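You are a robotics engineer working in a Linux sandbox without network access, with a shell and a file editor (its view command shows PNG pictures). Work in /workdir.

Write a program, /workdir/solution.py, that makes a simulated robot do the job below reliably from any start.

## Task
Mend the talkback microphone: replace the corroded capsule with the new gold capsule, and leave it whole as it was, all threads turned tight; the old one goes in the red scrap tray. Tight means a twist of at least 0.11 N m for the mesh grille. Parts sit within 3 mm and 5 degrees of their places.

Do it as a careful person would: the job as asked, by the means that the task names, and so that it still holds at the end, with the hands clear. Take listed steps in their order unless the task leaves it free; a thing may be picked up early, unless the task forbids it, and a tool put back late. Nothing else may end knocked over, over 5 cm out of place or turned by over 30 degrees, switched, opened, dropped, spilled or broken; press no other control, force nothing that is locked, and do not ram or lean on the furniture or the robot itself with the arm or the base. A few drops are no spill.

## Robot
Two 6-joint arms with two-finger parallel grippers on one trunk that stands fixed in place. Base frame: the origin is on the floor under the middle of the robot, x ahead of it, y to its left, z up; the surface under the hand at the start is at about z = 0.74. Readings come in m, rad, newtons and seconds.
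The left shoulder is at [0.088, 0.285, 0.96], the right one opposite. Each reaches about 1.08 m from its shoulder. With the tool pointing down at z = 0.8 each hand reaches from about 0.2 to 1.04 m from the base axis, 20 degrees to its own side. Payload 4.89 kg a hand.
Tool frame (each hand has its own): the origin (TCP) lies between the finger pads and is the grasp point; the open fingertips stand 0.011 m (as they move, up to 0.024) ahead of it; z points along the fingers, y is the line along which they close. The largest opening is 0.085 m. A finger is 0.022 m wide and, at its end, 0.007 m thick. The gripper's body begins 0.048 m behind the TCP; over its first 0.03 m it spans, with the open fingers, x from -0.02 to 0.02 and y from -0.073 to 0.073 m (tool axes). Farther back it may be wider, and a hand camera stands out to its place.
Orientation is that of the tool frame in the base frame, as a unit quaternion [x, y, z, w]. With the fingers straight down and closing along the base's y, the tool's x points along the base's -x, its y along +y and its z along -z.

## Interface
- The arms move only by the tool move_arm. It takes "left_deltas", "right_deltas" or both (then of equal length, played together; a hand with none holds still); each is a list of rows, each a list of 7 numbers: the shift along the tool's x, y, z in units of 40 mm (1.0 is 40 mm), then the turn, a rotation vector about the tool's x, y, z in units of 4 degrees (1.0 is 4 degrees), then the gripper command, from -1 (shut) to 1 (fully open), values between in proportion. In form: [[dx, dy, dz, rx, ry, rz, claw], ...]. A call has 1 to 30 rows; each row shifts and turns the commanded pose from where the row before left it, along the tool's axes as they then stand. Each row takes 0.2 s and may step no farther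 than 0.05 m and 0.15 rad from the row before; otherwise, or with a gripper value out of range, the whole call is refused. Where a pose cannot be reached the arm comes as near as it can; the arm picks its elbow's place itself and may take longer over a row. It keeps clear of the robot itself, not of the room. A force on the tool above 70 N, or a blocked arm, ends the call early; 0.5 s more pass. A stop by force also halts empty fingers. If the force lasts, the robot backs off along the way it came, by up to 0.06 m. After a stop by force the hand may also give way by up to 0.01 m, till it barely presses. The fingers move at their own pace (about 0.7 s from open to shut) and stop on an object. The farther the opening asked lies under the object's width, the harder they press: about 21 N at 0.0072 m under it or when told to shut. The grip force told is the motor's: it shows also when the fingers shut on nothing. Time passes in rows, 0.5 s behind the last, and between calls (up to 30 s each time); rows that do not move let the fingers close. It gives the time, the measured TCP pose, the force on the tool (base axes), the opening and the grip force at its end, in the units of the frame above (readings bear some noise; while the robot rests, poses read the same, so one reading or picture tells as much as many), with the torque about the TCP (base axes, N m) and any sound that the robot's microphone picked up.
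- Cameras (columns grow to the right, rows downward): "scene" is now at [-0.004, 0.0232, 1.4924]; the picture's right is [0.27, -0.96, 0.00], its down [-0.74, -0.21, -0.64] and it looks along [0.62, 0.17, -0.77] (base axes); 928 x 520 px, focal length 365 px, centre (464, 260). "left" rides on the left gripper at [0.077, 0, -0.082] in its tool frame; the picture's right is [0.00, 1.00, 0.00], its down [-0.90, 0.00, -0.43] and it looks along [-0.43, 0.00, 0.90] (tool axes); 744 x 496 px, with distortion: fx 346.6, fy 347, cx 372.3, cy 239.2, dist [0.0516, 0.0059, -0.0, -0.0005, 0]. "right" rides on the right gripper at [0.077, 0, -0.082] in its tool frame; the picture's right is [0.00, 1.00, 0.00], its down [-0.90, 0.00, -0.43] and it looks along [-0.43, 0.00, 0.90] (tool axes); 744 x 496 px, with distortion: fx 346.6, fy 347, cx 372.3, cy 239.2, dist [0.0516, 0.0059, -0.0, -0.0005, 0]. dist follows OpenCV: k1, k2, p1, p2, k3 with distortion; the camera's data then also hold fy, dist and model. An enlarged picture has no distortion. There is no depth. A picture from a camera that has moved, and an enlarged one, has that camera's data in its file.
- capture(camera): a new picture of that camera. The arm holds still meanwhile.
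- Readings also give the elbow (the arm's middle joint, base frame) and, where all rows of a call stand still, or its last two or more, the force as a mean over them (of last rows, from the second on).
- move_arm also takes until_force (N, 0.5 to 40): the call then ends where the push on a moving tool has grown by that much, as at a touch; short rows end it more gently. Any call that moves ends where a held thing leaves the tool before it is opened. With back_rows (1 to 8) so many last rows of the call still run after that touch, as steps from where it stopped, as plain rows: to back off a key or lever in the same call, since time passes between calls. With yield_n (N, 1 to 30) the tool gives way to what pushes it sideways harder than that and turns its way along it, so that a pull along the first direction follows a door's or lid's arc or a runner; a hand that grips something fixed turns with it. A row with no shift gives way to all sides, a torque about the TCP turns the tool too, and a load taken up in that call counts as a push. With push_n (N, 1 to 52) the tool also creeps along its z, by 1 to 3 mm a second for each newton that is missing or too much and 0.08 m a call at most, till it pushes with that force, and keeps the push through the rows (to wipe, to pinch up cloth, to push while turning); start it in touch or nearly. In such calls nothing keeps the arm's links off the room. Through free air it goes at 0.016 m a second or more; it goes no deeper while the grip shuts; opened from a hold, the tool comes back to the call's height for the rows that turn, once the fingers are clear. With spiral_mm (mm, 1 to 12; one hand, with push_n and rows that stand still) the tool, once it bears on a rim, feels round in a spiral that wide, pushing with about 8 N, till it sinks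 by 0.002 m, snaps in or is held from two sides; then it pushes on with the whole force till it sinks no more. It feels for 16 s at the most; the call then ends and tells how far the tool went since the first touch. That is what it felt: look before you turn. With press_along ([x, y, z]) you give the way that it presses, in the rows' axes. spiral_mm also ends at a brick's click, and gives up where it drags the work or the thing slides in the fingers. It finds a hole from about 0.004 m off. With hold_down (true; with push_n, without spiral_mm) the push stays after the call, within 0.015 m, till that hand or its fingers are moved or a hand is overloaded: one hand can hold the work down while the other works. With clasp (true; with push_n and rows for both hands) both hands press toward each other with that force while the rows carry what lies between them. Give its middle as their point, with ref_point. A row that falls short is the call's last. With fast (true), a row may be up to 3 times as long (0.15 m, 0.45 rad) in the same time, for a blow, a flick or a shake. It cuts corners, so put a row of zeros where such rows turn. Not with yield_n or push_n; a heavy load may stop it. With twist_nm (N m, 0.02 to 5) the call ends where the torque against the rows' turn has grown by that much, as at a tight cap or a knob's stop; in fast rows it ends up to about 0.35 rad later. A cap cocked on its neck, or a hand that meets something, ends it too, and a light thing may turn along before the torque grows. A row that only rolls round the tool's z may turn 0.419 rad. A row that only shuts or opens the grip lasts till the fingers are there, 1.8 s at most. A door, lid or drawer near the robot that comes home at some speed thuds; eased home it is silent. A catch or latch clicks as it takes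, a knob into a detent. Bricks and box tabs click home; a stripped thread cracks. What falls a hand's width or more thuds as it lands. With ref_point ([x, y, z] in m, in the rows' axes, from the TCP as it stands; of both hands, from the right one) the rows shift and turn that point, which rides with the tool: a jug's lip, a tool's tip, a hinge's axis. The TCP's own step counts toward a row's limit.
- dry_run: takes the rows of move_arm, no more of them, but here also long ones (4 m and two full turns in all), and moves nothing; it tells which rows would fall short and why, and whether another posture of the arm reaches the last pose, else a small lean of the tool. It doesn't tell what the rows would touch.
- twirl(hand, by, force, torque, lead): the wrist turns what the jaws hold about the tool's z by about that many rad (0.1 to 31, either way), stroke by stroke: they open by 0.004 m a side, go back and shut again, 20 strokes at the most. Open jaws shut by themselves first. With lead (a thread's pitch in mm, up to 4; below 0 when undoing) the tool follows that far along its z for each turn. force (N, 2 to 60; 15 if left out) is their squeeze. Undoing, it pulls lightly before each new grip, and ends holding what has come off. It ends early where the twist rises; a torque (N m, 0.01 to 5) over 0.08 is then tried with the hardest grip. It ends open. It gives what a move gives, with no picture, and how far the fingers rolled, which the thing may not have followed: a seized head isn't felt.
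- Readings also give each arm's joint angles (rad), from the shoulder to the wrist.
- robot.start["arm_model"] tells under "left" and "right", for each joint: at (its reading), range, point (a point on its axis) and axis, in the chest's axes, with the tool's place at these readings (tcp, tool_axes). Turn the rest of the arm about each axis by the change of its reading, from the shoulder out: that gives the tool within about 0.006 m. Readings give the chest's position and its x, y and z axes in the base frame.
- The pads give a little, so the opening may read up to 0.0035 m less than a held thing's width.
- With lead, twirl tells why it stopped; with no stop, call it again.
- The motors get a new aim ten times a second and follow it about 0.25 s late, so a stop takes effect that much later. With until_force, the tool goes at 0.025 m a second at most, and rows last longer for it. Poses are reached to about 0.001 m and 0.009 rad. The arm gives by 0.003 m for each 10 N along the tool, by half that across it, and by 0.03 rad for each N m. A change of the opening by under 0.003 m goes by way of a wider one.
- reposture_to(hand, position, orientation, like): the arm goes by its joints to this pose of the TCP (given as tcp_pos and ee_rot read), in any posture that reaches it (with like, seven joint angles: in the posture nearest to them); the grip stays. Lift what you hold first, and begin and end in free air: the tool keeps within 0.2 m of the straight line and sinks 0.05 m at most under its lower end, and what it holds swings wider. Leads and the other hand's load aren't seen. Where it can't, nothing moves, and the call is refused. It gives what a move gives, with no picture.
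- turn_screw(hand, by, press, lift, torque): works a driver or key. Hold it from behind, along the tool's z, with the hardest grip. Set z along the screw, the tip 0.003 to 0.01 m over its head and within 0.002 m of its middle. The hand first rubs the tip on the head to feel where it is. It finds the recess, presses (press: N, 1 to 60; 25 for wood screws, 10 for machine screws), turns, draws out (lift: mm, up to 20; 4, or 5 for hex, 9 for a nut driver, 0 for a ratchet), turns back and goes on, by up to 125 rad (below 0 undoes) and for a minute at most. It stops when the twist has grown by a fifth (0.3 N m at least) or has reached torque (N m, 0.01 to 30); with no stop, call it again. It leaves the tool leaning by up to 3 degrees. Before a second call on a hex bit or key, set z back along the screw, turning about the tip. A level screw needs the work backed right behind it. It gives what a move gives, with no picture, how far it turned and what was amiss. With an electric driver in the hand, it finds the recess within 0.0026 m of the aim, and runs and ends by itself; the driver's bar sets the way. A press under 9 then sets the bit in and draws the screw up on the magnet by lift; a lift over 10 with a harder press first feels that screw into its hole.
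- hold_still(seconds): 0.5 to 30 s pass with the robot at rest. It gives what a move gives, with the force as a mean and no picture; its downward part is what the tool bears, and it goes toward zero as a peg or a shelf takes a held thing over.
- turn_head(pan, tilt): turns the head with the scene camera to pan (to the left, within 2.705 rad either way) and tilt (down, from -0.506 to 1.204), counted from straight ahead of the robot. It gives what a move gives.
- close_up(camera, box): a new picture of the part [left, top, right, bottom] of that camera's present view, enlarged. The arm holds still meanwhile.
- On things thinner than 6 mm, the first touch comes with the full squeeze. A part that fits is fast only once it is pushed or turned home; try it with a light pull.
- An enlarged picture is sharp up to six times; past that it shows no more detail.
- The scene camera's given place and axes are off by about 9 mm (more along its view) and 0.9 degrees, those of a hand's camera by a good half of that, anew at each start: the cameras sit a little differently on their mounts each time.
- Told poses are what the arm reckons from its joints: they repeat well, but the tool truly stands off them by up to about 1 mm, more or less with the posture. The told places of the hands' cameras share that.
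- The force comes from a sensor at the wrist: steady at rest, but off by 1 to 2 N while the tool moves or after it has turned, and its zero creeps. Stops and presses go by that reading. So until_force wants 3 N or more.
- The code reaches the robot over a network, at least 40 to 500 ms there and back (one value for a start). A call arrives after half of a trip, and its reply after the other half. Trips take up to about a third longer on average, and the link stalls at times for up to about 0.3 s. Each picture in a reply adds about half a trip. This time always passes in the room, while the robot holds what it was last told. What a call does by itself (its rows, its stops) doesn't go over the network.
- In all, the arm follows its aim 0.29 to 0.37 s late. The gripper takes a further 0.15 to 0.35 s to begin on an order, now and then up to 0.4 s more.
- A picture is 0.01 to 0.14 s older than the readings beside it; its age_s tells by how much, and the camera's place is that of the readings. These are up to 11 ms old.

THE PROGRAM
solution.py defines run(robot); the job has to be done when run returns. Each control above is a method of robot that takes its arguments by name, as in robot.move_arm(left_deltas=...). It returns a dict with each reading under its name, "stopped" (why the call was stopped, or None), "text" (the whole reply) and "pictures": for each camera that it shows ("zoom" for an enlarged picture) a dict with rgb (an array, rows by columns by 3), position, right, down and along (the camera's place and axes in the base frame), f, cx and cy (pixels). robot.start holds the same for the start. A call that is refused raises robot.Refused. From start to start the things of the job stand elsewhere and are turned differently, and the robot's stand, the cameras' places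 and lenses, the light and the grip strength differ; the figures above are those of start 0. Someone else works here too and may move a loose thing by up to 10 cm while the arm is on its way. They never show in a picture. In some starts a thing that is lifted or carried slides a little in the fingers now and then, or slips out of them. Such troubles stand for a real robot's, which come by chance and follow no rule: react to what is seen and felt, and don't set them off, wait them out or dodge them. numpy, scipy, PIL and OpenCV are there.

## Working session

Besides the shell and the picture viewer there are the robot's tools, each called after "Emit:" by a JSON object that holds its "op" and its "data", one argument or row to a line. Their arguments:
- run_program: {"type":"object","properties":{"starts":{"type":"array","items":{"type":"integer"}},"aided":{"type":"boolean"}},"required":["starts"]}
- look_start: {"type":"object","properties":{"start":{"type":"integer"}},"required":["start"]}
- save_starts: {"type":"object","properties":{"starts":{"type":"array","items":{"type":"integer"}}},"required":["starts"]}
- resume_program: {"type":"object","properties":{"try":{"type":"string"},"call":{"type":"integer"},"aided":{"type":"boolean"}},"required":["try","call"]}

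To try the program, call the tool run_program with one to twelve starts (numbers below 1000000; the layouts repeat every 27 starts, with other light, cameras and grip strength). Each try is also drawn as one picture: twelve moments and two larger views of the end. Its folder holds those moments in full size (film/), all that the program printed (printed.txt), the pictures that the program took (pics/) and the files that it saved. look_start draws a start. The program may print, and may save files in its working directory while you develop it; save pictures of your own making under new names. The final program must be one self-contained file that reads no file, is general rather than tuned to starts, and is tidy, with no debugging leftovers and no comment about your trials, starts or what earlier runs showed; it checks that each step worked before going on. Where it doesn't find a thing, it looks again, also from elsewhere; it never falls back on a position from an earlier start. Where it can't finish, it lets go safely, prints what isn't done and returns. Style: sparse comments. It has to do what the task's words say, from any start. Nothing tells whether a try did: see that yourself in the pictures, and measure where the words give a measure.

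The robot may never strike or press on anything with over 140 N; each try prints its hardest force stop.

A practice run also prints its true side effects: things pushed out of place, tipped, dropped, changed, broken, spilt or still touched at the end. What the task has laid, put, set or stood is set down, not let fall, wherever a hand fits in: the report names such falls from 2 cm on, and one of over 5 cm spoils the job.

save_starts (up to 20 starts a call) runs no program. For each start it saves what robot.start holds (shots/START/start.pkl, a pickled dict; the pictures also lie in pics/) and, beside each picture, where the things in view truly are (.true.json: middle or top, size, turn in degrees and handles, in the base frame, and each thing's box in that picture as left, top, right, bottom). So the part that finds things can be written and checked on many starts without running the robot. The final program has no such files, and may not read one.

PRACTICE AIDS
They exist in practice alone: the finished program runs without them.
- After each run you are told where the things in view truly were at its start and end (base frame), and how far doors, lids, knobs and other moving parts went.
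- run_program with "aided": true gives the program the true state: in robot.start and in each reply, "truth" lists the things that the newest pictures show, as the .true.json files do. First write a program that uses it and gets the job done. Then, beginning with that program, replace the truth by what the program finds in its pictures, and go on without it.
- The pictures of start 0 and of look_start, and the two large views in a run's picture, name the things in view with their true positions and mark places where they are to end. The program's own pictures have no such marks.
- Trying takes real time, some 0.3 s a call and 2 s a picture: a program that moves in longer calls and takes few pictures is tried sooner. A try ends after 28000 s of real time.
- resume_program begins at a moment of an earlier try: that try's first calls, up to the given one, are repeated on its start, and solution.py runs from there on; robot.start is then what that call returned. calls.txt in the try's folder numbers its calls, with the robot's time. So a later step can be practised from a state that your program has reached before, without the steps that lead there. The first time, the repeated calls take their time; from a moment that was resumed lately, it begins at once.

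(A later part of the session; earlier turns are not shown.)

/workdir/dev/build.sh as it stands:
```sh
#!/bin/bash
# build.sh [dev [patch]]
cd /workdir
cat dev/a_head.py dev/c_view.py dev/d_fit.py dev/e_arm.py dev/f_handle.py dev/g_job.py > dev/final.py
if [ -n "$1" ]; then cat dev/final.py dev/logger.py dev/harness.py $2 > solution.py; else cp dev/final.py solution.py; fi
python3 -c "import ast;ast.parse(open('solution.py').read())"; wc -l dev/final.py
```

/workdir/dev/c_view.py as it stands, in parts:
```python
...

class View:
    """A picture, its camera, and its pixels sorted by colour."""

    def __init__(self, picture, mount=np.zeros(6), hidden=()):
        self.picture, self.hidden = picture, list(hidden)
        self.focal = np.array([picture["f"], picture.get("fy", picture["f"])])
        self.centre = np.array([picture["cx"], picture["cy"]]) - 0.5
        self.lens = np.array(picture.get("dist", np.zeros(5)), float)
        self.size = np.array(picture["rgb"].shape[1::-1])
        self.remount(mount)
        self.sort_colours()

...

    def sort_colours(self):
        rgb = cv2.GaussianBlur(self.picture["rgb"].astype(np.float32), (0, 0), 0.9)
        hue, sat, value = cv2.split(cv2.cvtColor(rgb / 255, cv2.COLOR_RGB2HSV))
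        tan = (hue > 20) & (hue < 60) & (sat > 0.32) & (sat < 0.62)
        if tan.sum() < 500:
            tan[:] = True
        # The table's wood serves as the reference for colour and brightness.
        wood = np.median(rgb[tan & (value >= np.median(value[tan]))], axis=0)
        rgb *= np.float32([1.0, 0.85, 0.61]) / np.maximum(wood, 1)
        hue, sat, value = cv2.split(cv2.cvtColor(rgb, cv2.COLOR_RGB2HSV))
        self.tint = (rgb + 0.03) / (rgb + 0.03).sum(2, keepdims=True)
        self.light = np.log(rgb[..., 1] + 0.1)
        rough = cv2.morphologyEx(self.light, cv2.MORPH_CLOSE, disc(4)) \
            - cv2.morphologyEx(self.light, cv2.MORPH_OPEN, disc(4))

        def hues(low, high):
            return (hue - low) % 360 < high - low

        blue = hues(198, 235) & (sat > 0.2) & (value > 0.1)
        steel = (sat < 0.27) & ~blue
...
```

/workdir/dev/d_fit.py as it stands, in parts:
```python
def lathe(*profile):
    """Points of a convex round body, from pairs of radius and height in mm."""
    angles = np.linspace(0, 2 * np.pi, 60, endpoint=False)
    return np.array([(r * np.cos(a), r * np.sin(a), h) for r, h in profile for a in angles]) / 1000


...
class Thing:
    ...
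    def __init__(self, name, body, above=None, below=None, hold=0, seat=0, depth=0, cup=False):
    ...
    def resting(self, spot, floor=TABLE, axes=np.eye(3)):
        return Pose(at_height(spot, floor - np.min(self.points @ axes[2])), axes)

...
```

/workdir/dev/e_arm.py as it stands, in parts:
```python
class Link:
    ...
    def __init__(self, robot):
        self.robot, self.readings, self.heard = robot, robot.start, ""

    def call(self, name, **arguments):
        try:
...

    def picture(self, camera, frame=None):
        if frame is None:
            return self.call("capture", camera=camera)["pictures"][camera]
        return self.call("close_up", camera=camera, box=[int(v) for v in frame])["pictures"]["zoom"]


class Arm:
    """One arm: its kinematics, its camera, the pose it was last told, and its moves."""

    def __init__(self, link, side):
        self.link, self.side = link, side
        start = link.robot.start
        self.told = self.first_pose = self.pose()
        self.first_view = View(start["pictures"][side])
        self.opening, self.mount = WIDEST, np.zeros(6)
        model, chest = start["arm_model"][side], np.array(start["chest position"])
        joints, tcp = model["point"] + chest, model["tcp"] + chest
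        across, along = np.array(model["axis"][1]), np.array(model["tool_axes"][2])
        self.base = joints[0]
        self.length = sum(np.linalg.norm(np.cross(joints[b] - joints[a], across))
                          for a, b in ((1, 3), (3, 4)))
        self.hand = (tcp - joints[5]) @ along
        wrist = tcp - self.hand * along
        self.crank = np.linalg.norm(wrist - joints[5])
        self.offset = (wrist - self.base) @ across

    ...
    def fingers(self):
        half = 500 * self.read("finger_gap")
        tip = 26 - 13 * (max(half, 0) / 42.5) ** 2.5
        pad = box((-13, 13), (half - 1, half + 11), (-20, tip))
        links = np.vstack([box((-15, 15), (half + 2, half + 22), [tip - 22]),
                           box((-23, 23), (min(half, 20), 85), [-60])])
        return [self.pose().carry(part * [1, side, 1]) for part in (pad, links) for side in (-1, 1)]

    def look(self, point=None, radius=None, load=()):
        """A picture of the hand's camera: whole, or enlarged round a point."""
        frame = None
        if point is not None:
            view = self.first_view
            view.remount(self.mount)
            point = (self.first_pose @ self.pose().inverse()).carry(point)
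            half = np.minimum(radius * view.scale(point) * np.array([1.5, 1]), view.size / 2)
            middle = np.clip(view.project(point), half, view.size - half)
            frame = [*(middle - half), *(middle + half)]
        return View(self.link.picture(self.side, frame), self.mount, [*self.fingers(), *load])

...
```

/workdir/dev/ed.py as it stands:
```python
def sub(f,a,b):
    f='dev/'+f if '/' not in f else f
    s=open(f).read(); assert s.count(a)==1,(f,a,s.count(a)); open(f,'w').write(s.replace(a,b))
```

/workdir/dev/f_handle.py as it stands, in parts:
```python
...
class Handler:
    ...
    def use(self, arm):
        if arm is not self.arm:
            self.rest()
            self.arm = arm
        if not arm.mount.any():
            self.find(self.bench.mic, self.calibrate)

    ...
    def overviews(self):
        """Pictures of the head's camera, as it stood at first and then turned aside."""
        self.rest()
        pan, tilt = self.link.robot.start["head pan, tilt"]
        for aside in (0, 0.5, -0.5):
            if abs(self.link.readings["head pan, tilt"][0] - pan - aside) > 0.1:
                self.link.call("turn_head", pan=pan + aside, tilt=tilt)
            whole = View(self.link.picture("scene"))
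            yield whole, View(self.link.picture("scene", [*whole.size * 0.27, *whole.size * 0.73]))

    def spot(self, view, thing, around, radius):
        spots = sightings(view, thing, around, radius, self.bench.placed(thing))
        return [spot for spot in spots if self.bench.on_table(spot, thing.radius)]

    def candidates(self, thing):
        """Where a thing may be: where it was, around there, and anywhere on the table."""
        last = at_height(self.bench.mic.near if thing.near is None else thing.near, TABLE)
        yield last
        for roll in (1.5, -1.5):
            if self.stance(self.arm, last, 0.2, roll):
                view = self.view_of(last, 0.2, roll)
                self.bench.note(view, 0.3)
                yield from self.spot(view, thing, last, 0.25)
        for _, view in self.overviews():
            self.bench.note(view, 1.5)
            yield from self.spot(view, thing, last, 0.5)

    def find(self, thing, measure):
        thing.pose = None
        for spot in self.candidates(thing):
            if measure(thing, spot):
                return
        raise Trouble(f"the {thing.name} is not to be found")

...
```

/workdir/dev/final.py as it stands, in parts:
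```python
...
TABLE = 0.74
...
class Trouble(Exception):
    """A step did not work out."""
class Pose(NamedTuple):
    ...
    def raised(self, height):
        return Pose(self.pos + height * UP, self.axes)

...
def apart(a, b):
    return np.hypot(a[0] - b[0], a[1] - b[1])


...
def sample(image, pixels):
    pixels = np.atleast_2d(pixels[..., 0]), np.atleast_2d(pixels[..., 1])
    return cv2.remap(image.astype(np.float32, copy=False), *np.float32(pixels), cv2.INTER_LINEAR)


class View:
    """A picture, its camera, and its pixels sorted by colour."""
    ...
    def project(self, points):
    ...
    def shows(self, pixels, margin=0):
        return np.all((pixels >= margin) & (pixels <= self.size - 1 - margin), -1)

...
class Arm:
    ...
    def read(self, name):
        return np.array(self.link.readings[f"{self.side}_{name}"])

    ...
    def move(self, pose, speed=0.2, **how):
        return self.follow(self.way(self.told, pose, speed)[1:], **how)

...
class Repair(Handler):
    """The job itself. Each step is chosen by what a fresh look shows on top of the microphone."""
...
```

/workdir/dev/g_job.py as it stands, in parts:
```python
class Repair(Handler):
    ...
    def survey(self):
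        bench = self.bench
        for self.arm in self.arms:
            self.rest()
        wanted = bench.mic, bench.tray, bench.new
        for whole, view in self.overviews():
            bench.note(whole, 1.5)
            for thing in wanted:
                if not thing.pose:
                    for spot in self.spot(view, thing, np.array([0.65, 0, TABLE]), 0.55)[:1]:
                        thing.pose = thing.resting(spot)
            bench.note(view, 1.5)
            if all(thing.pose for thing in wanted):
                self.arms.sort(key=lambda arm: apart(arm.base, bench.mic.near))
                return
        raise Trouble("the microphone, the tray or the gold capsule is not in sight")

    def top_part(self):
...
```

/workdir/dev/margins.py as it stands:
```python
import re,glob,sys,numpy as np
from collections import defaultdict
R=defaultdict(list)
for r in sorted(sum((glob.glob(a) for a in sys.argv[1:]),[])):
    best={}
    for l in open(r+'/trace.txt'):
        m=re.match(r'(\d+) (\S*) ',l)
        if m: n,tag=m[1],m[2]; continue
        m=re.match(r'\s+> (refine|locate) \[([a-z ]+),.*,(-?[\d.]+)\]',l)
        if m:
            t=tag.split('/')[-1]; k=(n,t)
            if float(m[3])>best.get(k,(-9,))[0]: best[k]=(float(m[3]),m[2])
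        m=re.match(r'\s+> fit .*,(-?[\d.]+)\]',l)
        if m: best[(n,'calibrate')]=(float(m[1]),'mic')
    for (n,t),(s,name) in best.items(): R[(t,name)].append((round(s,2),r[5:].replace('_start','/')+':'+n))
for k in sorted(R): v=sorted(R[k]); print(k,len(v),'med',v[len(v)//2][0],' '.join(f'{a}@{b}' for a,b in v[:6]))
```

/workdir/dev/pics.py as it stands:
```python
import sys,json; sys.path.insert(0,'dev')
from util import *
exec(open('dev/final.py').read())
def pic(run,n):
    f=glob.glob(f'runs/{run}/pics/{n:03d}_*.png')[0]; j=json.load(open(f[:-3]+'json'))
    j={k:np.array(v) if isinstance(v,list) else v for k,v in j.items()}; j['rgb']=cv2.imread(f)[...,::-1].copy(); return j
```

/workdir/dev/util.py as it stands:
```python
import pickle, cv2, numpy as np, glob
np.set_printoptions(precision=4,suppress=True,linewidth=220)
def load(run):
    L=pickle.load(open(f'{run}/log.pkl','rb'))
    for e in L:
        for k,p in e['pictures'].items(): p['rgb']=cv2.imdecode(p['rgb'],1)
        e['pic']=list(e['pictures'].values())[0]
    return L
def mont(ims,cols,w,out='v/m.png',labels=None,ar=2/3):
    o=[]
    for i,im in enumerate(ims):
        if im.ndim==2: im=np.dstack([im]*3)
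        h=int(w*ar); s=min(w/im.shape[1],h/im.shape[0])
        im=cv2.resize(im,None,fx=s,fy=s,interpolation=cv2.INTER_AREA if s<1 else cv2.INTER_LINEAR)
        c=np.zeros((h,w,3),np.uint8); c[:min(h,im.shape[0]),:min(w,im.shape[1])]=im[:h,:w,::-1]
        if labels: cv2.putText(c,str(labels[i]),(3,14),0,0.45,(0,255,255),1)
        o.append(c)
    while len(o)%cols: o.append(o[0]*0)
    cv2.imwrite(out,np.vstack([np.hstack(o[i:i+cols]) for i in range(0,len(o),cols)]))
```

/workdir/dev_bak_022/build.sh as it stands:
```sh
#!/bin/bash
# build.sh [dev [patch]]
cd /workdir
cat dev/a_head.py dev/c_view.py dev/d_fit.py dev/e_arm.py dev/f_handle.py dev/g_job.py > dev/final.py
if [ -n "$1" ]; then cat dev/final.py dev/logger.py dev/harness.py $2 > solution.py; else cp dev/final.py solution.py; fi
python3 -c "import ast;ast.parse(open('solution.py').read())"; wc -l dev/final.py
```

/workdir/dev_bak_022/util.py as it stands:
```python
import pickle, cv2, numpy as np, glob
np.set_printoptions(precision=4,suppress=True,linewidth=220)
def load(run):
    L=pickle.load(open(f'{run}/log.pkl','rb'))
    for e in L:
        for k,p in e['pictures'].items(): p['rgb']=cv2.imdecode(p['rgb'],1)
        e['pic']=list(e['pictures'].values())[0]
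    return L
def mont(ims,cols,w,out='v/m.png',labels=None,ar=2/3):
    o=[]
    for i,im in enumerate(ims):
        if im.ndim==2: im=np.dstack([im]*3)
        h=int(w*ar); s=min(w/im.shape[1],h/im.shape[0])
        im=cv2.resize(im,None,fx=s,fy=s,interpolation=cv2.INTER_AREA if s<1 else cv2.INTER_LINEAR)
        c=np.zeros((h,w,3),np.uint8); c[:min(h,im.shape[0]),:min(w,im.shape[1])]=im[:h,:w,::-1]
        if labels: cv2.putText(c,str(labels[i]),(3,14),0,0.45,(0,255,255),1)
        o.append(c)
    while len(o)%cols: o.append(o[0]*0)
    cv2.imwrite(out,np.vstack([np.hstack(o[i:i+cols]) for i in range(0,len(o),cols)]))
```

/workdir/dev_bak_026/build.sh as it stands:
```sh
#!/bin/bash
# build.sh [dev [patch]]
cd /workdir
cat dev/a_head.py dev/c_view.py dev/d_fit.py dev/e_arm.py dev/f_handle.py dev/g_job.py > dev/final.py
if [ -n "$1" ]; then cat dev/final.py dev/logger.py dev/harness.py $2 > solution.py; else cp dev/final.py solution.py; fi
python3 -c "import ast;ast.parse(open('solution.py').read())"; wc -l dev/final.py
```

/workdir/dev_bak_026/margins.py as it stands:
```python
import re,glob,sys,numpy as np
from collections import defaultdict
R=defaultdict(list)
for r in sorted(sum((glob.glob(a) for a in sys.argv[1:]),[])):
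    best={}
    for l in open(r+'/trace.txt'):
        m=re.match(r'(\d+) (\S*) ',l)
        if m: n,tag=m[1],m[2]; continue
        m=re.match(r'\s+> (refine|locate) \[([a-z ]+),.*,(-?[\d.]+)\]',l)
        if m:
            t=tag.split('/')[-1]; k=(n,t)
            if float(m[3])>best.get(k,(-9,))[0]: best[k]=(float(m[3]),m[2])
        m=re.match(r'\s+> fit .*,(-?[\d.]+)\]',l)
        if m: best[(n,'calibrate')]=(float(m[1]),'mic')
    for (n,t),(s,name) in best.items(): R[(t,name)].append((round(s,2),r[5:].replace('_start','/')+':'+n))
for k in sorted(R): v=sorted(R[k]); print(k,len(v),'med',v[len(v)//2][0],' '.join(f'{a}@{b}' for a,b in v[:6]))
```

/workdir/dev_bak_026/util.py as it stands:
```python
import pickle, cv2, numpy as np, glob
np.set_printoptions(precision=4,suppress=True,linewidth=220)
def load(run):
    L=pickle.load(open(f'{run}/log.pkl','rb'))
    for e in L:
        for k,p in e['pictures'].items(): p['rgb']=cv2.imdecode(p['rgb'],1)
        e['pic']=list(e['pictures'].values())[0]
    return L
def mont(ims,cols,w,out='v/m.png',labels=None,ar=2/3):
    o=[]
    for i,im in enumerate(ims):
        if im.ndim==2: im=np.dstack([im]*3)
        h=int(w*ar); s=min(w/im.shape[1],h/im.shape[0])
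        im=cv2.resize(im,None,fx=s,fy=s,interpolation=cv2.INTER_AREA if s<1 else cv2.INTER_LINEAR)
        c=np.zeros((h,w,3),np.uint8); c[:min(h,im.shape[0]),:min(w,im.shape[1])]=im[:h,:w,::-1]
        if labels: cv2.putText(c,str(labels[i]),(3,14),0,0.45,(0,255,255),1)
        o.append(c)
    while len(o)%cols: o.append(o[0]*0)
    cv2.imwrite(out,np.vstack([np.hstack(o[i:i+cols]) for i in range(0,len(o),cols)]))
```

```bash
cd /workdir && cat > dev/t_cast.py <<'E'
exec(open('dev/pics.py').read())
import os
R={}
for s in sorted(map(int,os.listdir('shots'))):
    st=pickle.load(open(f'shots/{s}/start.pkl','rb')); T={t['name']:t for t in json.load(open(f'shots/{s}/pics/000_scene.true.json'))['things']}
    c=np.array((T.get('talkback microphone') or T.get('gold capsule') or T.get('capsule holder'))['centre']); c[2]=TABLE
    pts=c+lathe((85,0),(95,0),(105,0),(115,0),(130,0))
    for cam,p in st['pictures'].items():
        v=View.__new__(View); View.sort_colours=lambda s:None; v.__init__(p); px=v.project(pts); ok=v.shows(px,2)
        if ok.sum()<30: continue
        col=sample(cv2.GaussianBlur(p['rgb'],(0,0),1),px[ok])[0]; col=col[(col[:,0]>1.15*col[:,2])&(col[:,0]<1.6*col[:,1])&(col[:,0]>60)]
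        if len(col)<25: continue
        m=np.median(col,0); R[s,cam]=(m,cv2.cvtColor(np.float32(m/255)[None,None],cv2.COLOR_RGB2HSV)[0,0])
pickle.dump(R,open('/tmp/cast.pkl','wb'))
for cam in ('scene','left','right'):
    K=[k for k in R if k[1]==cam]; H=np.array([R[k][1] for k in K]); print(cam,len(K)); print(np.percentile(H,[0,2,10,50,90,98,100],axis=0).T.round(2))
    for j in range(3): o=np.argsort(H[:,j]); print('  hsv'[j+2],[K[i][0] for i in o[:5]],[K[i][0] for i in o[-5:]])
E
python3 dev/t_cast.py
```

```text
scene 186
[[31.04 33.43 35.19 37.79 41.01 44.3  50.74]
 [ 0.2   0.3   0.34  0.39  0.43  0.46  0.5 ]
 [ 0.44  0.49  0.54  0.61  0.71  0.77  0.91]]
h [5074, 5046, 5065, 5089, 5140] [12, 5153, 5097, 5045, 108]
s [108, 5045, 5153, 5035, 5025] [5031, 5065, 5050, 5140, 5074]
v [5049, 5141, 5129, 5134, 5113] [5076, 11, 5071, 5002, 5050]
left 187
[[32.86 33.25 35.03 38.18 41.41 45.87 48.46]
 [ 0.27  0.3   0.33  0.38  0.43  0.45  0.48]
 [ 0.47  0.49  0.54  0.63  0.78  0.84  0.9 ]]
h [5071, 5103, 5068, 5107, 18] [5097, 5131, 5139, 5159, 5021]
s [5021, 5067, 5131, 5159, 5072] [5136, 5107, 5100, 5090, 5071]
v [5143, 5141, 5063, 5016, 5152] [5107, 5106, 5050, 5071, 5035]
right 187
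[[30.5  33.12 34.93 37.86 41.06 44.3  47.54]
 [ 0.29  0.3   0.34  0.39  0.43  0.45  0.52]
 [ 0.46  0.49  0.53  0.62  0.73  0.82  0.95]]
h [5095, 5070, 5077, 5093, 5004] [5021, 5050, 5025, 5097, 5152]
s [5045, 5124, 5152, 5025, 5153] [5077, 5059, 5011, 5150, 5070]
v [2, 5117, 5041, 5141, 5128] [5002, 5081, 5050, 5151, 5071]
```

```bash
cd /workdir && cat > dev/t_cast2.py <<'E'
exec(open('dev/pics.py').read())
import os
R=pickle.load(open('/tmp/cast.pkl','rb')); E=[]; C={}
View.sort_colours=lambda s,*a:None
def wood_colour(rgb):
    px=cv2.blur(rgb,(5,5)).reshape(-1,3).astype(float); warmth=np.minimum(px[:,0],px[:,1])-px[:,2]
    return np.median(px[warmth>=np.percentile(warmth,92)],0)
hsv=lambda m:cv2.cvtColor(np.float32(m)[None,None],cv2.COLOR_RGB2HSV)[0,0]
for s in sorted(map(int,os.listdir('shots'))):
    st=pickle.load(open(f'shots/{s}/start.pkl','rb'))
    for cam,p in st['pictures'].items():
        if (s,cam) not in R: continue
        w=wood_colour(p['rgb']); m=R[s,cam][0]; d=np.log(w/m); 
        px=cv2.blur(p['rgb'],(5,5)).reshape(-1,3)+1.; share=np.mean(np.abs(px/px.sum(1,keepdims=True)-m/m.sum()).max(1)<0.015)
        E.append((s,cam,d[0]-d[1],d[2]-d[1],d[1],share))
        n=p['rgb']*np.array([1,.85,.61])/m
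        for t in json.load(open(f'shots/{s}/pics/000_{cam}.true.json'))['things']:
            if 'box' not in t or cam=='scene': continue
            l,tp,r,b=t['box']; q=n[max(tp,0):b,max(l,0):r].reshape(-1,3)
            k={'talkback microphone':q[:,2]>1.25*q[:,0],'red scrap tray':q[:,0]>1.8*q[:,1],'capsule holder':q[:,2]>0.9,'gold capsule':q[:,2]<0.42*q[:,0]}.get(t['name'])
            if k is not None and k.sum()>150: C.setdefault(t['name'],[]).append(hsv(np.median(q[k],0)))
A=np.array([e[2:] for e in E]); print(np.percentile(A,[0,1,50,99,100],axis=0).round(3)); print([e[:2] for e in E if max(abs(e[2]),abs(e[3]))>0.05])
for k,v in C.items(): v=np.array(v); v[:,0]=(v[:,0]+30)%360-30; print(k,len(v),'\n',np.percentile(v,[0,2,50,98,100],axis=0).T.round(2))
E
python3 dev/t_cast2.py
```

```text
[[-0.043 -0.034 -0.13   0.104]
 [-0.02  -0.021 -0.115  0.113]
 [-0.    -0.002  0.026  0.476]
 [ 0.011  0.024  0.175  0.655]
 [ 0.013  0.041  0.227  0.686]]
[]
talkback microphone 373 
 [[201.34 203.94 207.02 209.2  211.59]
 [  0.31   0.36   0.41   0.45   0.48]
 [  0.57   0.61   0.65   0.71   0.73]]
gold capsule 277 
 [[ 5.43 34.3  36.52 41.   42.8 ]
 [ 0.64  0.66  0.8   0.88  0.9 ]
 [ 0.13  0.54  0.69  0.86  1.05]]
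capsule holder 326 
 [[30.7  35.29 38.67 43.75 63.68]
 [ 0.02  0.13  0.15  0.18  0.22]
 [ 1.05  1.15  1.24  1.33  1.37]]
red scrap tray 246 
 [[ 3.79  4.01  4.96  8.14 13.68]
 [ 0.64  0.67  0.75  0.83  0.86]
 [ 0.4   0.55  0.84  0.92  1.02]]
```

```bash
cd /workdir && python3 - <<'E'
import sys; sys.path.insert(0,'dev')
from ed import sub
sub('c_view.py','''class View:
    """A picture, its camera, and its pixels sorted by colour."""

    def __init__(self, picture, mount=np.zeros(6), hidden=()):''','''def tint(rgb):
    return (rgb + 0.03) / (rgb + 0.03).sum(-1, keepdims=True)


def wood_colour(picture):
    """The colour that a camera gives the table, which is the yellowest large area in a wide view."""
    rgb = cv2.blur(picture["rgb"].astype(np.float32), (5, 5))
    yellow = rgb[..., :2].min(2) - rgb[..., 2]
    return np.median(rgb[yellow >= np.percentile(yellow, 92)], axis=0)


class View:
    """A picture, its camera, and its pixels sorted by colour."""

    def __init__(self, picture, wood, mount=np.zeros(6), hidden=()):''')
sub('c_view.py','self.sort_colours()','self.sort_colours(wood)')
s=open('dev/c_view.py').read()
a=s.index('    def sort_colours'); b=s.index('        self.light = ')
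sub('c_view.py',s[a:b],'''    def sort_colours(self, wood):
        rgb = cv2.GaussianBlur(self.picture["rgb"].astype(np.float32), (0, 0), 0.9)
        # The table's wood serves as the reference for colour and brightness.
        tan = rgb[(np.abs(tint(rgb) - tint(wood)).max(2) < 0.025) & (rgb[..., 0] > 0.3 * wood[0])]
        if tan.size > 0.04 * rgb.size:
            wood = np.median(tan[tan[:, 0] >= np.median(tan[:, 0])], axis=0)
        rgb *= np.float32([1.0, 0.85, 0.61]) / wood
        hue, sat, value = cv2.split(cv2.cvtColor(rgb, cv2.COLOR_RGB2HSV))
        self.tint = tint(rgb)
''')
sub('e_arm.py','''        self.robot, self.readings, self.heard = robot, robot.start, ""
''','''        self.robot, self.readings, self.heard = robot, robot.start, ""
        self.wood = {camera: wood_colour(picture) for camera, picture in robot.start["pictures"].items()}
''')
s=open('dev/e_arm.py').read()
a=s.index('    def picture(self'); b=s.index('class Arm')
sub('e_arm.py',s[a:b],'''    def view(self, camera, frame=None, **more):
        if frame is None:
            picture = self.call("capture", camera=camera)["pictures"][camera]
        else:
            picture = self.call("close_up", camera=camera, box=[int(v) for v in frame])["pictures"]["zoom"]
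        return View(picture, self.wood[camera], **more)


''')
sub('e_arm.py','View(start["pictures"][side])','View(start["pictures"][side], link.wood[side])')
sub('e_arm.py','return View(self.link.picture(self.side, frame), self.mount, [*self.fingers(), *load])','return self.link.view(self.side, frame, mount=self.mount, hidden=[*self.fingers(), *load])')
sub('f_handle.py','''            whole = View(self.link.picture("scene"))
            yield whole, View(self.link.picture("scene", [*whole.size * 0.27, *whole.size * 0.73]))''','''            whole = self.link.view("scene")
            yield whole, self.link.view("scene", [*whole.size * 0.27, *whole.size * 0.73])''')
E
bash dev/build.sh dev; cat dev/logger.py; sed -n 30,50p dev/harness.py
cat > dev/t_ref.py <<'E'
exec(open('dev/pics.py').read())
O=[]
for r in sorted(sum((glob.glob(a) for a in sys.argv[1:]),[])):
    L=load(r); W={c:wood_colour(p) for c,p in L[0]['pictures'].items()}
    for e in L[1:]:
        if 'camera' not in e['kw']: continue
        wood=W[e['kw']['camera']]; rgb=cv2.GaussianBlur(e['pic']['rgb'].astype(np.float32),(0,0),.9)[::3,::3]
        hue,sat,value=cv2.split(cv2.cvtColor(rgb/255,cv2.COLOR_RGB2HSV)); t=(hue>20)&(hue<60)&(sat>.32)&(sat<.62)
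        old=np.median(rgb[t&(value>=np.median(value[t]))],0)
        tan=rgb[(np.abs(tint(rgb)-tint(wood)).max(2)<.025)&(rgb[...,0]>.3*wood[0])]; new=np.median(tan[tan[:,0]>=np.median(tan[:,0])],0) if tan.size>.04*rgb.size else wood
        d=np.log(new/old); c=np.log(new/wood); O.append((r[5:],e['n'],e['tag'],tan.size/rgb.size,d[0]-d[1],d[2]-d[1],d[1],c[0]-c[1],c[2]-c[1],c[1]))
A=np.array([o[3:] for o in O]); print(len(A)); print(np.percentile(A,[0,1,10,50,90,99,100],axis=0).round(3))
for i in np.argsort(-np.abs(A[:,2]))[:8]: print(O[i][:3],A[i].round(3))
E
python3 dev/t_ref.py 'runs/025*' 'runs/021*'
```

```text
1369 dev/final.py
import pickle as _pk
np.set_printoptions(precision=4, suppress=True, linewidth=220)
class Logged:
    def __init__(s, robot, verbose=True):
        s._r=robot; s.start=robot.start; s.Refused=robot.Refused; s.log=[]; s.truth={}; s.tag=''; s.n=0; s.f=open('trace.txt','w'); s.read=robot.start
        s._note('start',{},robot.start)
    def say(s,*a):
        print(*a,file=s.f,flush=True)
    def _note(s,name,kw,r):
        known=('clock','left_','right_','chest','head pan','left joints','right joints','taken')
        if 'clock' in r: s.read=r
        h=kw.get('hand') or ('left' if 'left_deltas' in kw else 'right' if 'right_deltas' in kw else None)
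        opts={k:(np.round(v,3).tolist() if not isinstance(v,str) else v) for k,v in kw.items() if 'deltas' not in k and k!='hand'}
        extra=[l.replace('the commanded pose now lies on the row\'s line, as far along as the tool got','').replace('the commanded pose is now the measured one','').replace('the force on the tool changed by as much as was asked','touch') for l in r['text'].split('\n') if not l.startswith(known) and 'of its own' not in l]
        if h and 'clock' in r:
            s.say(s.n,s.tag,name,r['clock'],h,r[h+'_tcp_pos'],'q6',r[h+'_joint angles'][6],'F',r.get(h+'_mean force',r[h+'_contact_force']),'Tz',r[h+'_torque'][2],'gap',r[h+'_finger_gap'],r[h+'_grip_force'],opts or '',extra or '')
        else: s.say(s.n,s.tag,name,opts,extra or '')
        for t in r.get('truth') or []:
            if 'centre' in t and 'shirt' not in t['name']:
                o=s.truth.get(t['name'])
                if o is None or any(o[k]!=t[k] for k in ('centre','tilt')+(('yaw',) if 'talkback' in t['name'] else ())): s.say('      T',t['name'],t['centre'],t['yaw'],t['tilt'],t['foot_top_z'])
                s.truth[t['name']]=t
        if r.get('pictures'):
            e=dict(n=s.n,tag=s.tag,name=name,kw=kw,truth=dict(s.truth),fresh=[t['name'] for t in r.get('truth') or []],read={k:v for k,v in s.read.items() if k not in('pictures','truth')},pictures={})
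            for k,p in r['pictures'].items():
                q=dict(p); q['rgb']=cv2.imencode('.png',p['rgb'],[cv2.IMWRITE_PNG_COMPRESSION,1])[1]; e['pictures'][k]=q
            s.log.append(e)
    def __getattr__(s,name):
        def f(**kw):
            s.n+=1
            r=getattr(s._r,name)(**kw); s._note(name,kw,r); return r
        return f
    def save(s):
        _pk.dump(s.log,open('log.pkl','wb'))
            if name=='check_hold': x=f' hold {a[0].hold.pos*1000}'+err(a[0].held,a[0].carried())
            if name=='calibrate': x=f' mount {a[0].arm.mount*1000}'+err(a[1],a[1].pose)
            if name=='fit':
                if stack[-1]!='calibrate': return r
                a=()
            if name=='align': x=f' miss {(a[0].pose().pos-a[1].pos)*1000}'; a=()
            if name=='sunk': x=f' foot {a[0].foot():.4f}'
            L.say('  '*len(stack),'>',name,_fmt(a),'->',_fmt(r),x,f'cpu{_time.process_time()-t:.1f}')
            return r
        return g
    for n in ('refine','locate','sightings','fit'): G[n]=wrap(G[n],n)
    for c,ns in ((Handler,'calibrate find measure_stand measure_part plan straddle check_hold bring_over set_down park fetch put_aside free_hand lift release'),(Repair,'step survey top_part unscrew scrap seen_in_tray comes_along offer sunk snap_in press_capsule fit_liner fit_grille tighten recover'),(Arm,'align'),(Bench,'free_spot')):
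        for n in ns.split(): setattr(c,n,wrap(getattr(c,n),n))
    if '_patch' in G: _patch(L)
    try: _run(L)
    except Exception: _tb.print_exc(file=_sys.stdout)
    finally: L.save()
1256
[[ 0.167 -0.021 -0.048 -0.058 -0.014 -0.031 -0.539]
 [ 0.223 -0.013 -0.004 -0.002 -0.011 -0.02  -0.407]
 [ 0.483 -0.004 -0.     0.    -0.008 -0.006 -0.282]
 [ 0.622 -0.     0.     0.002  0.003  0.011 -0.138]
 [ 0.877  0.     0.007  0.03   0.021  0.025 -0.01 ]
 [ 0.958  0.002  0.04   0.103  0.028  0.035  0.084]
 [ 0.961  0.046  0.055  0.175  0.035  0.046  0.142]]
('021_start25', 118, 'fit_liner/offer/fetch/find/measure_part') [ 0.939 -0.016  0.055  0.056 -0.013  0.04  -0.036]
('021_start25', 116, 'fit_liner/offer/fetch/find/measure_part') [ 0.93  -0.014  0.052  0.104 -0.01   0.031 -0.008]
('021_start2', 92, 'scrap/in_tray/find') [ 0.281  0.046 -0.048  0.168  0.003 -0.008 -0.113]
('021_start2', 203, 'in_tray/find') [ 0.282  0.043 -0.047  0.168  0.004 -0.008 -0.11 ]
('021_start2', 3, 'survey') [ 0.282  0.045 -0.046  0.168  0.003 -0.008 -0.111]
('021_start25', 127, 'fit_liner/offer/bring_over') [ 0.6   -0.011  0.045  0.081 -0.01   0.027  0.   ]
('021_start25', 10, 'top_part/find/calibrate') [ 0.745 -0.013  0.045  0.078 -0.011  0.032  0.007]
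('021_start25', 150, 'fit_grille/offer/bring_over') [ 0.661 -0.012  0.042  0.074 -0.011  0.028 -0.022]
```

```bash
cd /workdir && python3 - <<'E'
import sys; sys.path.insert(0,'dev')
from ed import sub
sub('g_job.py','''                self.arms.sort(key=lambda arm: apart(arm.base, bench.mic.near))
                return
        raise Trouble("the microphone, the tray or the gold capsule is not in sight")
''','''                break
        if not bench.mic.pose:
            raise Trouble("the microphone is not in sight")
        self.arms.sort(key=lambda arm: apart(arm.base, bench.mic.near))
        self.use(self.arms[0])
        for thing, measure in (bench.tray, self.measure_stand), (bench.new, self.measure_part):
            if not thing.pose:
                self.find(thing, measure)
''')
sub('f_handle.py','self.spot(view, thing, last, 0.25)','self.spot(view, thing, last, 0.3)')
E
bash dev/build.sh dev
```

```text
1374 dev/final.py
```

Emit:
{"op": "run_program", "data": {
  "starts": [103,102,108,5021,5045,5071,5050,5152,5141,5067],
  "aided": true
}}

```text
start 103: the program ran to its end; ended at 462 s after 199 calls; force stops 0; side effects: none; picture: runs/035_start103/film.png
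truly, at the start (base frame, m): talkback microphone middle [0.691, -0.286, 0.774], turned 158.0 degrees; gold capsule middle [0.515, -0.299, 0.757], turned -116.0 degrees; mesh grille middle [0.691, -0.286, 0.828], turned 158.0 degrees; red scrap tray top [0.606, -0.503, 0.744], turned -90.0 degrees; capsule holder middle [0.525, -0.37, 0.748], turned -180.0 degrees; red scrap tray middle [0.606, -0.503, 0.752], turned -90.0 degrees; microphone leaflet middle [0.539, -0.737, 0.873], turned 176.0 degrees
truly, at the end (base frame, m): talkback microphone middle [0.691, -0.286, 0.774], turned 157.0 degrees; gold capsule middle [0.691, -0.286, 0.817], turned -117.0 degrees; mesh grille middle [0.691, -0.286, 0.828], turned 149.0 degrees; corroded capsule middle [0.606, -0.505, 0.761], turned 127.0 degrees; red scrap tray top [0.606, -0.503, 0.744], turned -90.0 degrees; capsule holder middle [0.525, -0.37, 0.748], turned -180.0 degrees; red scrap tray middle [0.606, -0.503, 0.752], turned -90.0 degrees
The microphone is mended.

start 102: the program ran to its end; ended at 464 s after 193 calls; force stops 0; side effects: none; picture: runs/035_start102/film.png
truly, at the start (base frame, m): talkback microphone middle [0.705, 0.076, 0.774], turned -160.0 degrees; gold capsule middle [0.747, -0.13, 0.757], turned 146.0 degrees; mesh grille middle [0.705, 0.076, 0.828], turned -160.0 degrees; red scrap tray top [0.847, -0.065, 0.744], turned -137.0 degrees; capsule holder middle [0.598, -0.067, 0.748], turned -135.0 degrees
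truly, at the end (base frame, m): talkback microphone middle [0.705, 0.076, 0.774], turned -160.0 degrees; gold capsule middle [0.705, 0.076, 0.817], turned 160.0 degrees; mesh grille middle [0.705, 0.076, 0.828], turned -168.0 degrees; corroded capsule middle [0.847, -0.065, 0.761], turned -162.0 degrees; red scrap tray top [0.847, -0.065, 0.744], turned -137.0 degrees
The microphone is mended.

start 108: the program ran to its end; ended at 431 s after 185 calls; force stops 0; side effects: none; picture: runs/035_start108/film.png
truly, at the start (base frame, m): talkback microphone middle [0.644, 0.215, 0.774], turned -141.0 degrees; gold capsule middle [0.502, 0.062, 0.757], turned 114.0 degrees; mesh grille middle [0.644, 0.215, 0.828], turned -141.0 degrees; red scrap tray top [0.713, 0.069, 0.744], turned 37.0 degrees; capsule holder middle [0.562, 0.039, 0.748], turned -135.0 degrees; microphone leaflet middle [0.811, -0.158, 0.873], turned -135.0 degrees; red scrap tray middle [0.713, 0.069, 0.752], turned 37.0 degrees
truly, at the end (base frame, m): talkback microphone middle [0.644, 0.215, 0.774], turned -141.0 degrees; gold capsule middle [0.644, 0.215, 0.817], turned 129.0 degrees; mesh grille middle [0.644, 0.215, 0.828], turned -132.0 degrees; corroded capsule middle [0.714, 0.069, 0.761], turned -156.0 degrees; red scrap tray top [0.713, 0.069, 0.744], turned 37.0 degrees
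The microphone is mended.

start 5021: the program ran to its end; ended at 468 s after 198 calls; force stops 0; side effects: none; picture: runs/035_start5021/film.png
truly, at the start (base frame, m): talkback microphone middle [0.693, 0.229, 0.774], turned -123.0 degrees; gold capsule middle [0.734, 0.109, 0.757], turned -140.0 degrees; mesh grille middle [0.693, 0.229, 0.828], turned -123.0 degrees; red scrap tray top [0.774, 0.002, 0.744], turned -152.0 degrees; capsule holder middle [0.598, 0.004, 0.748], turned -135.0 degrees; red scrap tray middle [0.774, 0.002, 0.752], turned -152.0 degrees; microphone leaflet middle [0.89, -0.258, 0.873], turned -139.0 degrees
truly, at the end (base frame, m): talkback microphone middle [0.693, 0.229, 0.774], turned -123.0 degrees; foam liner middle [0.693, 0.229, 0.825], turned -139.0 degrees; gold capsule middle [0.693, 0.229, 0.817], turned -124.0 degrees; mesh grille middle [0.693, 0.229, 0.828], turned -131.0 degrees; corroded capsule middle [0.775, 0.002, 0.761], turned -138.0 degrees; red scrap tray top [0.774, 0.002, 0.744], turned -152.0 degrees
Setback: the foam liner is no longer where it was.
The microphone is mended.

start 5045: the program ran to its end; ended at 434 s after 184 calls; force stops 0; side effects: none; picture: runs/035_start5045/film.png
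truly, at the start (base frame, m): talkback microphone middle [0.688, 0.085, 0.774], turned -86.0 degrees; gold capsule middle [0.747, -0.103, 0.757], turned 72.0 degrees; mesh grille middle [0.688, 0.085, 0.828], turned -86.0 degrees; red scrap tray top [0.865, -0.061, 0.744], turned -106.0 degrees; capsule holder middle [0.598, -0.067, 0.748], turned -135.0 degrees; microphone leaflet middle [0.901, -0.337, 0.873], turned -135.0 degrees; red scrap tray middle [0.865, -0.061, 0.752], turned -106.0 degrees
truly, at the end (base frame, m): talkback microphone middle [0.688, 0.086, 0.774], turned -86.0 degrees; gold capsule middle [0.688, 0.086, 0.817], turned 88.0 degrees; mesh grille middle [0.688, 0.086, 0.828], turned -77.0 degrees; corroded capsule middle [0.867, -0.059, 0.761], turned -115.0 degrees; red scrap tray top [0.865, -0.061, 0.744], turned -106.0 degrees
The microphone is mended.

start 5071: the program ran to its end; ended at 470 s after 200 calls; force stops 0; side effects: none; picture: runs/035_start5071/film.png
truly, at the start (base frame, m): talkback microphone middle [0.691, -0.286, 0.774], turned 158.0 degrees; gold capsule middle [0.515, -0.299, 0.757], turned -116.0 degrees; mesh grille middle [0.691, -0.286, 0.828], turned 158.0 degrees; red scrap tray top [0.606, -0.503, 0.744], turned -90.0 degrees; capsule holder middle [0.525, -0.37, 0.748], turned -180.0 degrees; microphone leaflet middle [0.539, -0.737, 0.873], turned 176.0 degrees; red scrap tray middle [0.606, -0.503, 0.752], turned -90.0 degrees
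truly, at the end (base frame, m): talkback microphone middle [0.69, -0.286, 0.774], turned 145.0 degrees; gold capsule middle [0.69, -0.286, 0.817], turned -130.0 degrees; mesh grille middle [0.69, -0.286, 0.828], turned 136.0 degrees; corroded capsule middle [0.606, -0.503, 0.761], turned 128.0 degrees; red scrap tray top [0.606, -0.503, 0.744], turned -90.0 degrees; capsule holder middle [0.525, -0.37, 0.748], turned -180.0 degrees; red scrap tray middle [0.606, -0.503, 0.752], turned -90.0 degrees
The microphone is mended.

start 5050: the program ran to its end; ended at 468 s after 188 calls; force stops 0; side effects: none; picture: runs/035_start5050/film.png
truly, at the start (base frame, m): talkback microphone middle [0.714, 0.061, 0.774], turned -153.0 degrees; gold capsule middle [0.915, -0.073, 0.757], turned 16.0 degrees; mesh grille middle [0.714, 0.061, 0.828], turned -153.0 degrees; red scrap tray top [0.749, -0.167, 0.744], turned -122.0 degrees; capsule holder middle [0.633, -0.103, 0.748], turned -135.0 degrees; red scrap tray middle [0.749, -0.167, 0.752], turned -122.0 degrees
truly, at the end (base frame, m): talkback microphone middle [0.714, 0.061, 0.774], turned -153.0 degrees; gold capsule middle [0.714, 0.061, 0.817], turned 15.0 degrees; mesh grille middle [0.714, 0.061, 0.828], turned -143.0 degrees; corroded capsule middle [0.75, -0.169, 0.761], turned -138.0 degrees; red scrap tray top [0.749, -0.167, 0.744], turned -122.0 degrees
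The microphone is mended.

start 5152: the program ran to its end; ended at 468 s after 187 calls; force stops 0; side effects: none; picture: runs/035_start5152/film.png
truly, at the start (base frame, m): talkback microphone middle [0.691, -0.286, 0.774], turned 158.0 degrees; gold capsule middle [0.515, -0.299, 0.757], turned -116.0 degrees; mesh grille middle [0.691, -0.286, 0.828], turned 158.0 degrees; red scrap tray top [0.606, -0.503, 0.744], turned -90.0 degrees; microphone leaflet middle [0.539, -0.737, 0.873], turned 176.0 degrees; red scrap tray middle [0.606, -0.503, 0.752], turned -90.0 degrees; capsule holder middle [0.525, -0.37, 0.748], turned -180.0 degrees
truly, at the end (base frame, m): talkback microphone middle [0.691, -0.286, 0.774], turned 158.0 degrees; gold capsule middle [0.691, -0.286, 0.817], turned -117.0 degrees; mesh grille middle [0.691, -0.286, 0.828], turned 150.0 degrees; corroded capsule middle [0.605, -0.504, 0.761], turned 135.0 degrees; red scrap tray top [0.606, -0.503, 0.744], turned -90.0 degrees; capsule holder middle [0.525, -0.37, 0.748], turned -180.0 degrees; red scrap tray middle [0.606, -0.503, 0.752], turned -90.0 degrees
The microphone is mended.

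start 5141: the program ran to its end; ended at 461 s after 200 calls; force stops 0; side effects: none; picture: runs/035_start5141/film.png
truly, at the start (base frame, m): talkback microphone middle [0.692, -0.279, 0.774], turned -169.0 degrees; gold capsule middle [0.435, -0.387, 0.757], turned -109.0 degrees; mesh grille middle [0.692, -0.279, 0.828], turned -169.0 degrees; red scrap tray top [0.621, -0.49, 0.744], turned -162.0 degrees; microphone leaflet middle [0.565, -0.689, 0.873], turned 178.0 degrees; capsule holder middle [0.525, -0.32, 0.748], turned -180.0 degrees; red scrap tray middle [0.621, -0.49, 0.752], turned -162.0 degrees
truly, at the end (base frame, m): talkback microphone middle [0.692, -0.279, 0.774], turned -169.0 degrees; mesh grille middle [0.692, -0.279, 0.828], turned -161.0 degrees; corroded capsule middle [0.621, -0.489, 0.761], turned 176.0 degrees; red scrap tray top [0.621, -0.49, 0.744], turned -162.0 degrees; capsule holder middle [0.525, -0.32, 0.748], turned -180.0 degrees; microphone leaflet middle [0.565, -0.689, 0.873], turned 178.0 degrees; red scrap tray middle [0.621, -0.49, 0.752], turned -162.0 degrees
The microphone is mended.

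start 5067: the program ran to its end; ended at 480 s after 181 calls; force stops 0; side effects: none; picture: runs/035_start5067/film.png
truly, at the start (base frame, m): talkback microphone middle [0.804, 0.115, 0.774], turned -119.0 degrees; gold capsule middle [0.733, -0.186, 0.757], turned 89.0 degrees; mesh grille middle [0.804, 0.115, 0.828], turned -119.0 degrees; red scrap tray top [0.922, 0.03, 0.744], turned 128.0 degrees; capsule holder middle [0.704, -0.032, 0.748], turned -135.0 degrees
truly, at the end (base frame, m): talkback microphone middle [0.804, 0.115, 0.774], turned -119.0 degrees; gold capsule middle [0.804, 0.115, 0.817], turned 105.0 degrees; mesh grille middle [0.804, 0.115, 0.828], turned -104.0 degrees; corroded capsule middle [0.922, 0.033, 0.761], turned -118.0 degrees; red scrap tray top [0.922, 0.03, 0.744], turned 128.0 degrees
The microphone is mended.
```

```bash
cd /workdir && python3 dev/margins.py 'runs/035*' | cut -c1-170; cat > /tmp/t.py <<'E'
exec(open('dev/pics.py').read())
fs=sorted(glob.glob('runs/026_start103/pics/*.png')); fs=[f for f in fs if 104<int(f.split('/')[-1][:3])<192]
mont([cv2.imread(f)[...,::-1] for f in fs],7,240,labels=[f.split('/')[-1] for f in fs])
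E
python3 /tmp/t.py
```

```text
('bring_over', 'microphone') 30 med 0.99 0.86@035/5050:103 0.96@035/5045:106 0.97@035/108:101 0.97@035/5045:128 0.97@035/5071:108 0.97@035/5152:107
('bring_over', 'scrap tray') 10 med 0.83 0.72@035/5045:78 0.75@035/5050:76 0.8@035/102:78 0.8@035/5152:78 0.83@035/5067:74 0.83@035/5071:80
('calibrate', 'mic') 10 med 0.93 0.9@035/5021:12 0.9@035/5045:12 0.91@035/5050:12 0.91@035/5071:12 0.92@035/5152:12 0.93@035/103:12
('check_hold', 'corroded capsule') 10 med 0.96 0.93@035/5071:81 0.94@035/5067:75 0.94@035/5141:80 0.95@035/103:84 0.96@035/102:79 0.96@035/5021:80
('check_hold', 'foam liner') 20 med 0.98 0.77@035/5021:144 0.8@035/102:128 0.8@035/108:124 0.8@035/5050:128 0.8@035/5067:125 0.81@035/5045:129
('check_hold', 'gold capsule') 10 med 0.98 0.79@035/5050:104 0.94@035/5141:106 0.95@035/5021:107 0.97@035/103:113 0.98@035/108:102 0.98@035/5071:109
('check_hold', 'mesh grille') 21 med 0.92 0.78@035/108:42 0.79@035/5050:42 0.81@035/5021:43 0.83@035/5021:166 0.86@035/5067:148 0.87@035/102:44
('measure_part', 'corroded capsule') 20 med 0.78 0.67@035/5071:90 0.68@035/5071:199 0.71@035/5050:187 0.72@035/108:184 0.72@035/5050:86 0.73@035/102:88
('measure_part', 'foam liner') 11 med 0.97 0.97@035/102:117 0.97@035/103:127 0.97@035/5021:119 0.97@035/5021:133 0.97@035/5050:118 0.97@035/5067:115
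('measure_part', 'gold capsule') 10 med 0.9 0.74@035/5071:98 0.76@035/103:101 0.78@035/5141:96 0.87@035/5152:95 0.88@035/108:91 0.9@035/5050:94
('measure_part', 'mesh grille') 10 med 0.94 0.86@035/5050:141 0.92@035/102:144 0.93@035/103:150 0.94@035/5045:142 0.94@035/5071:150 0.94@035/5141:146
('measure_stand', 'microphone') 91 med 0.99 0.98@035/5045:14 0.98@035/5045:175 0.98@035/5141:140 0.98@035/5141:49 0.99@035/102:111 0.99@035/102:138
('measure_stand', 'scrap tray') 30 med 0.95 0.73@035/5050:183 0.78@035/5045:69 0.79@035/5050:67 0.79@035/5050:82 0.8@035/5045:84 0.82@035/5045:179
('straddle', 'corroded capsule') 10 med 0.81 0.77@035/103:75 0.79@035/5152:71 0.8@035/108:67 0.8@035/5071:72 0.8@035/5141:72 0.81@035/5050:69
('straddle', 'foam liner') 21 med 0.97 0.03@035/5021:121 0.94@035/5152:126 0.95@035/5021:135 0.96@035/103:129 0.96@035/103:56 0.96@035/5050:120
('straddle', 'gold capsule') 10 med 0.94 0.59@035/5071:100 0.71@035/103:103 0.8@035/5152:97 0.92@035/108:93 0.94@035/5021:99 0.94@035/5050:96
('straddle', 'mesh grille') 30 med 0.97 0.94@035/103:152 0.94@035/5071:17 0.95@035/5045:144 0.95@035/5071:175 0.96@035/102:171 0.96@035/5050:165
('top_part', 'corroded capsule') 10 med 0.84 0.81@035/103:71 0.81@035/5141:68 0.82@035/5071:68 0.83@035/5021:67 0.83@035/5152:67 0.84@035/108:63
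('top_part', 'foam liner') 20 med 0.98 0.95@035/5050:137 0.97@035/108:133 0.97@035/5071:146 0.97@035/5141:142 0.97@035/5152:50 0.98@035/102:140
('top_part', 'gold capsule') 14 med 0.61 0.44@035/5141:114 0.48@035/5152:118 0.49@035/5071:119 0.5@035/5071:121 0.51@035/103:123 0.54@035/5141:116
('top_part', 'mesh grille') 30 med 0.98 0.95@035/5067:174 0.96@035/5021:191 0.96@035/5071:15 0.96@035/5071:193 0.96@035/5141:16 0.97@035/5050:15
```

View /workdir/v/m.png

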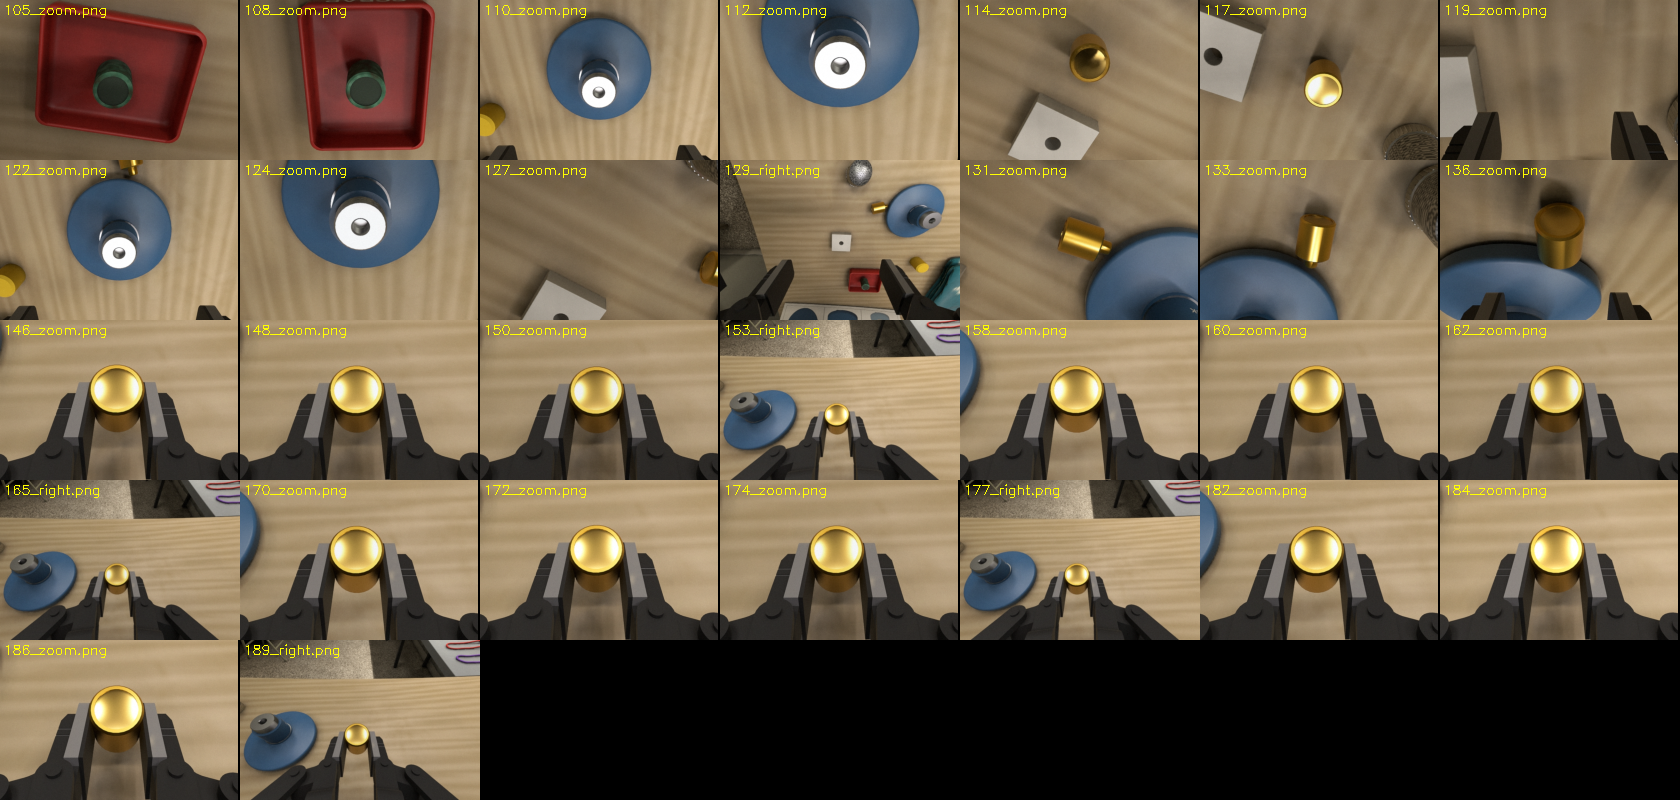

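```bash
cd /workdir && cat > dev/p_resume.py <<'E'

def _patch(L):
    print([k for k in L.start if 'left' not in k and 'right' not in k], list(L.start.get('pictures',{})))
    L.start=dict(L.start); L.start['pictures']={c:L.capture(camera=c)['pictures'][c] for c in ('scene','left','right')}
    f=Repair.__init__
    def g(s,robot):
        f(s,robot); s.scrapped=True
        for t in (s.bench.grille,s.bench.liner,s.bench.old):
            t.pose=t.resting(np.array(L.truth[t.name]['centre']))
        for a in s.arms: a.move(a.told.raised(0.1))
    Repair.__init__=g
E
bash dev/build.sh dev dev/p_resume.py
```

```text
1374 dev/final.py
```

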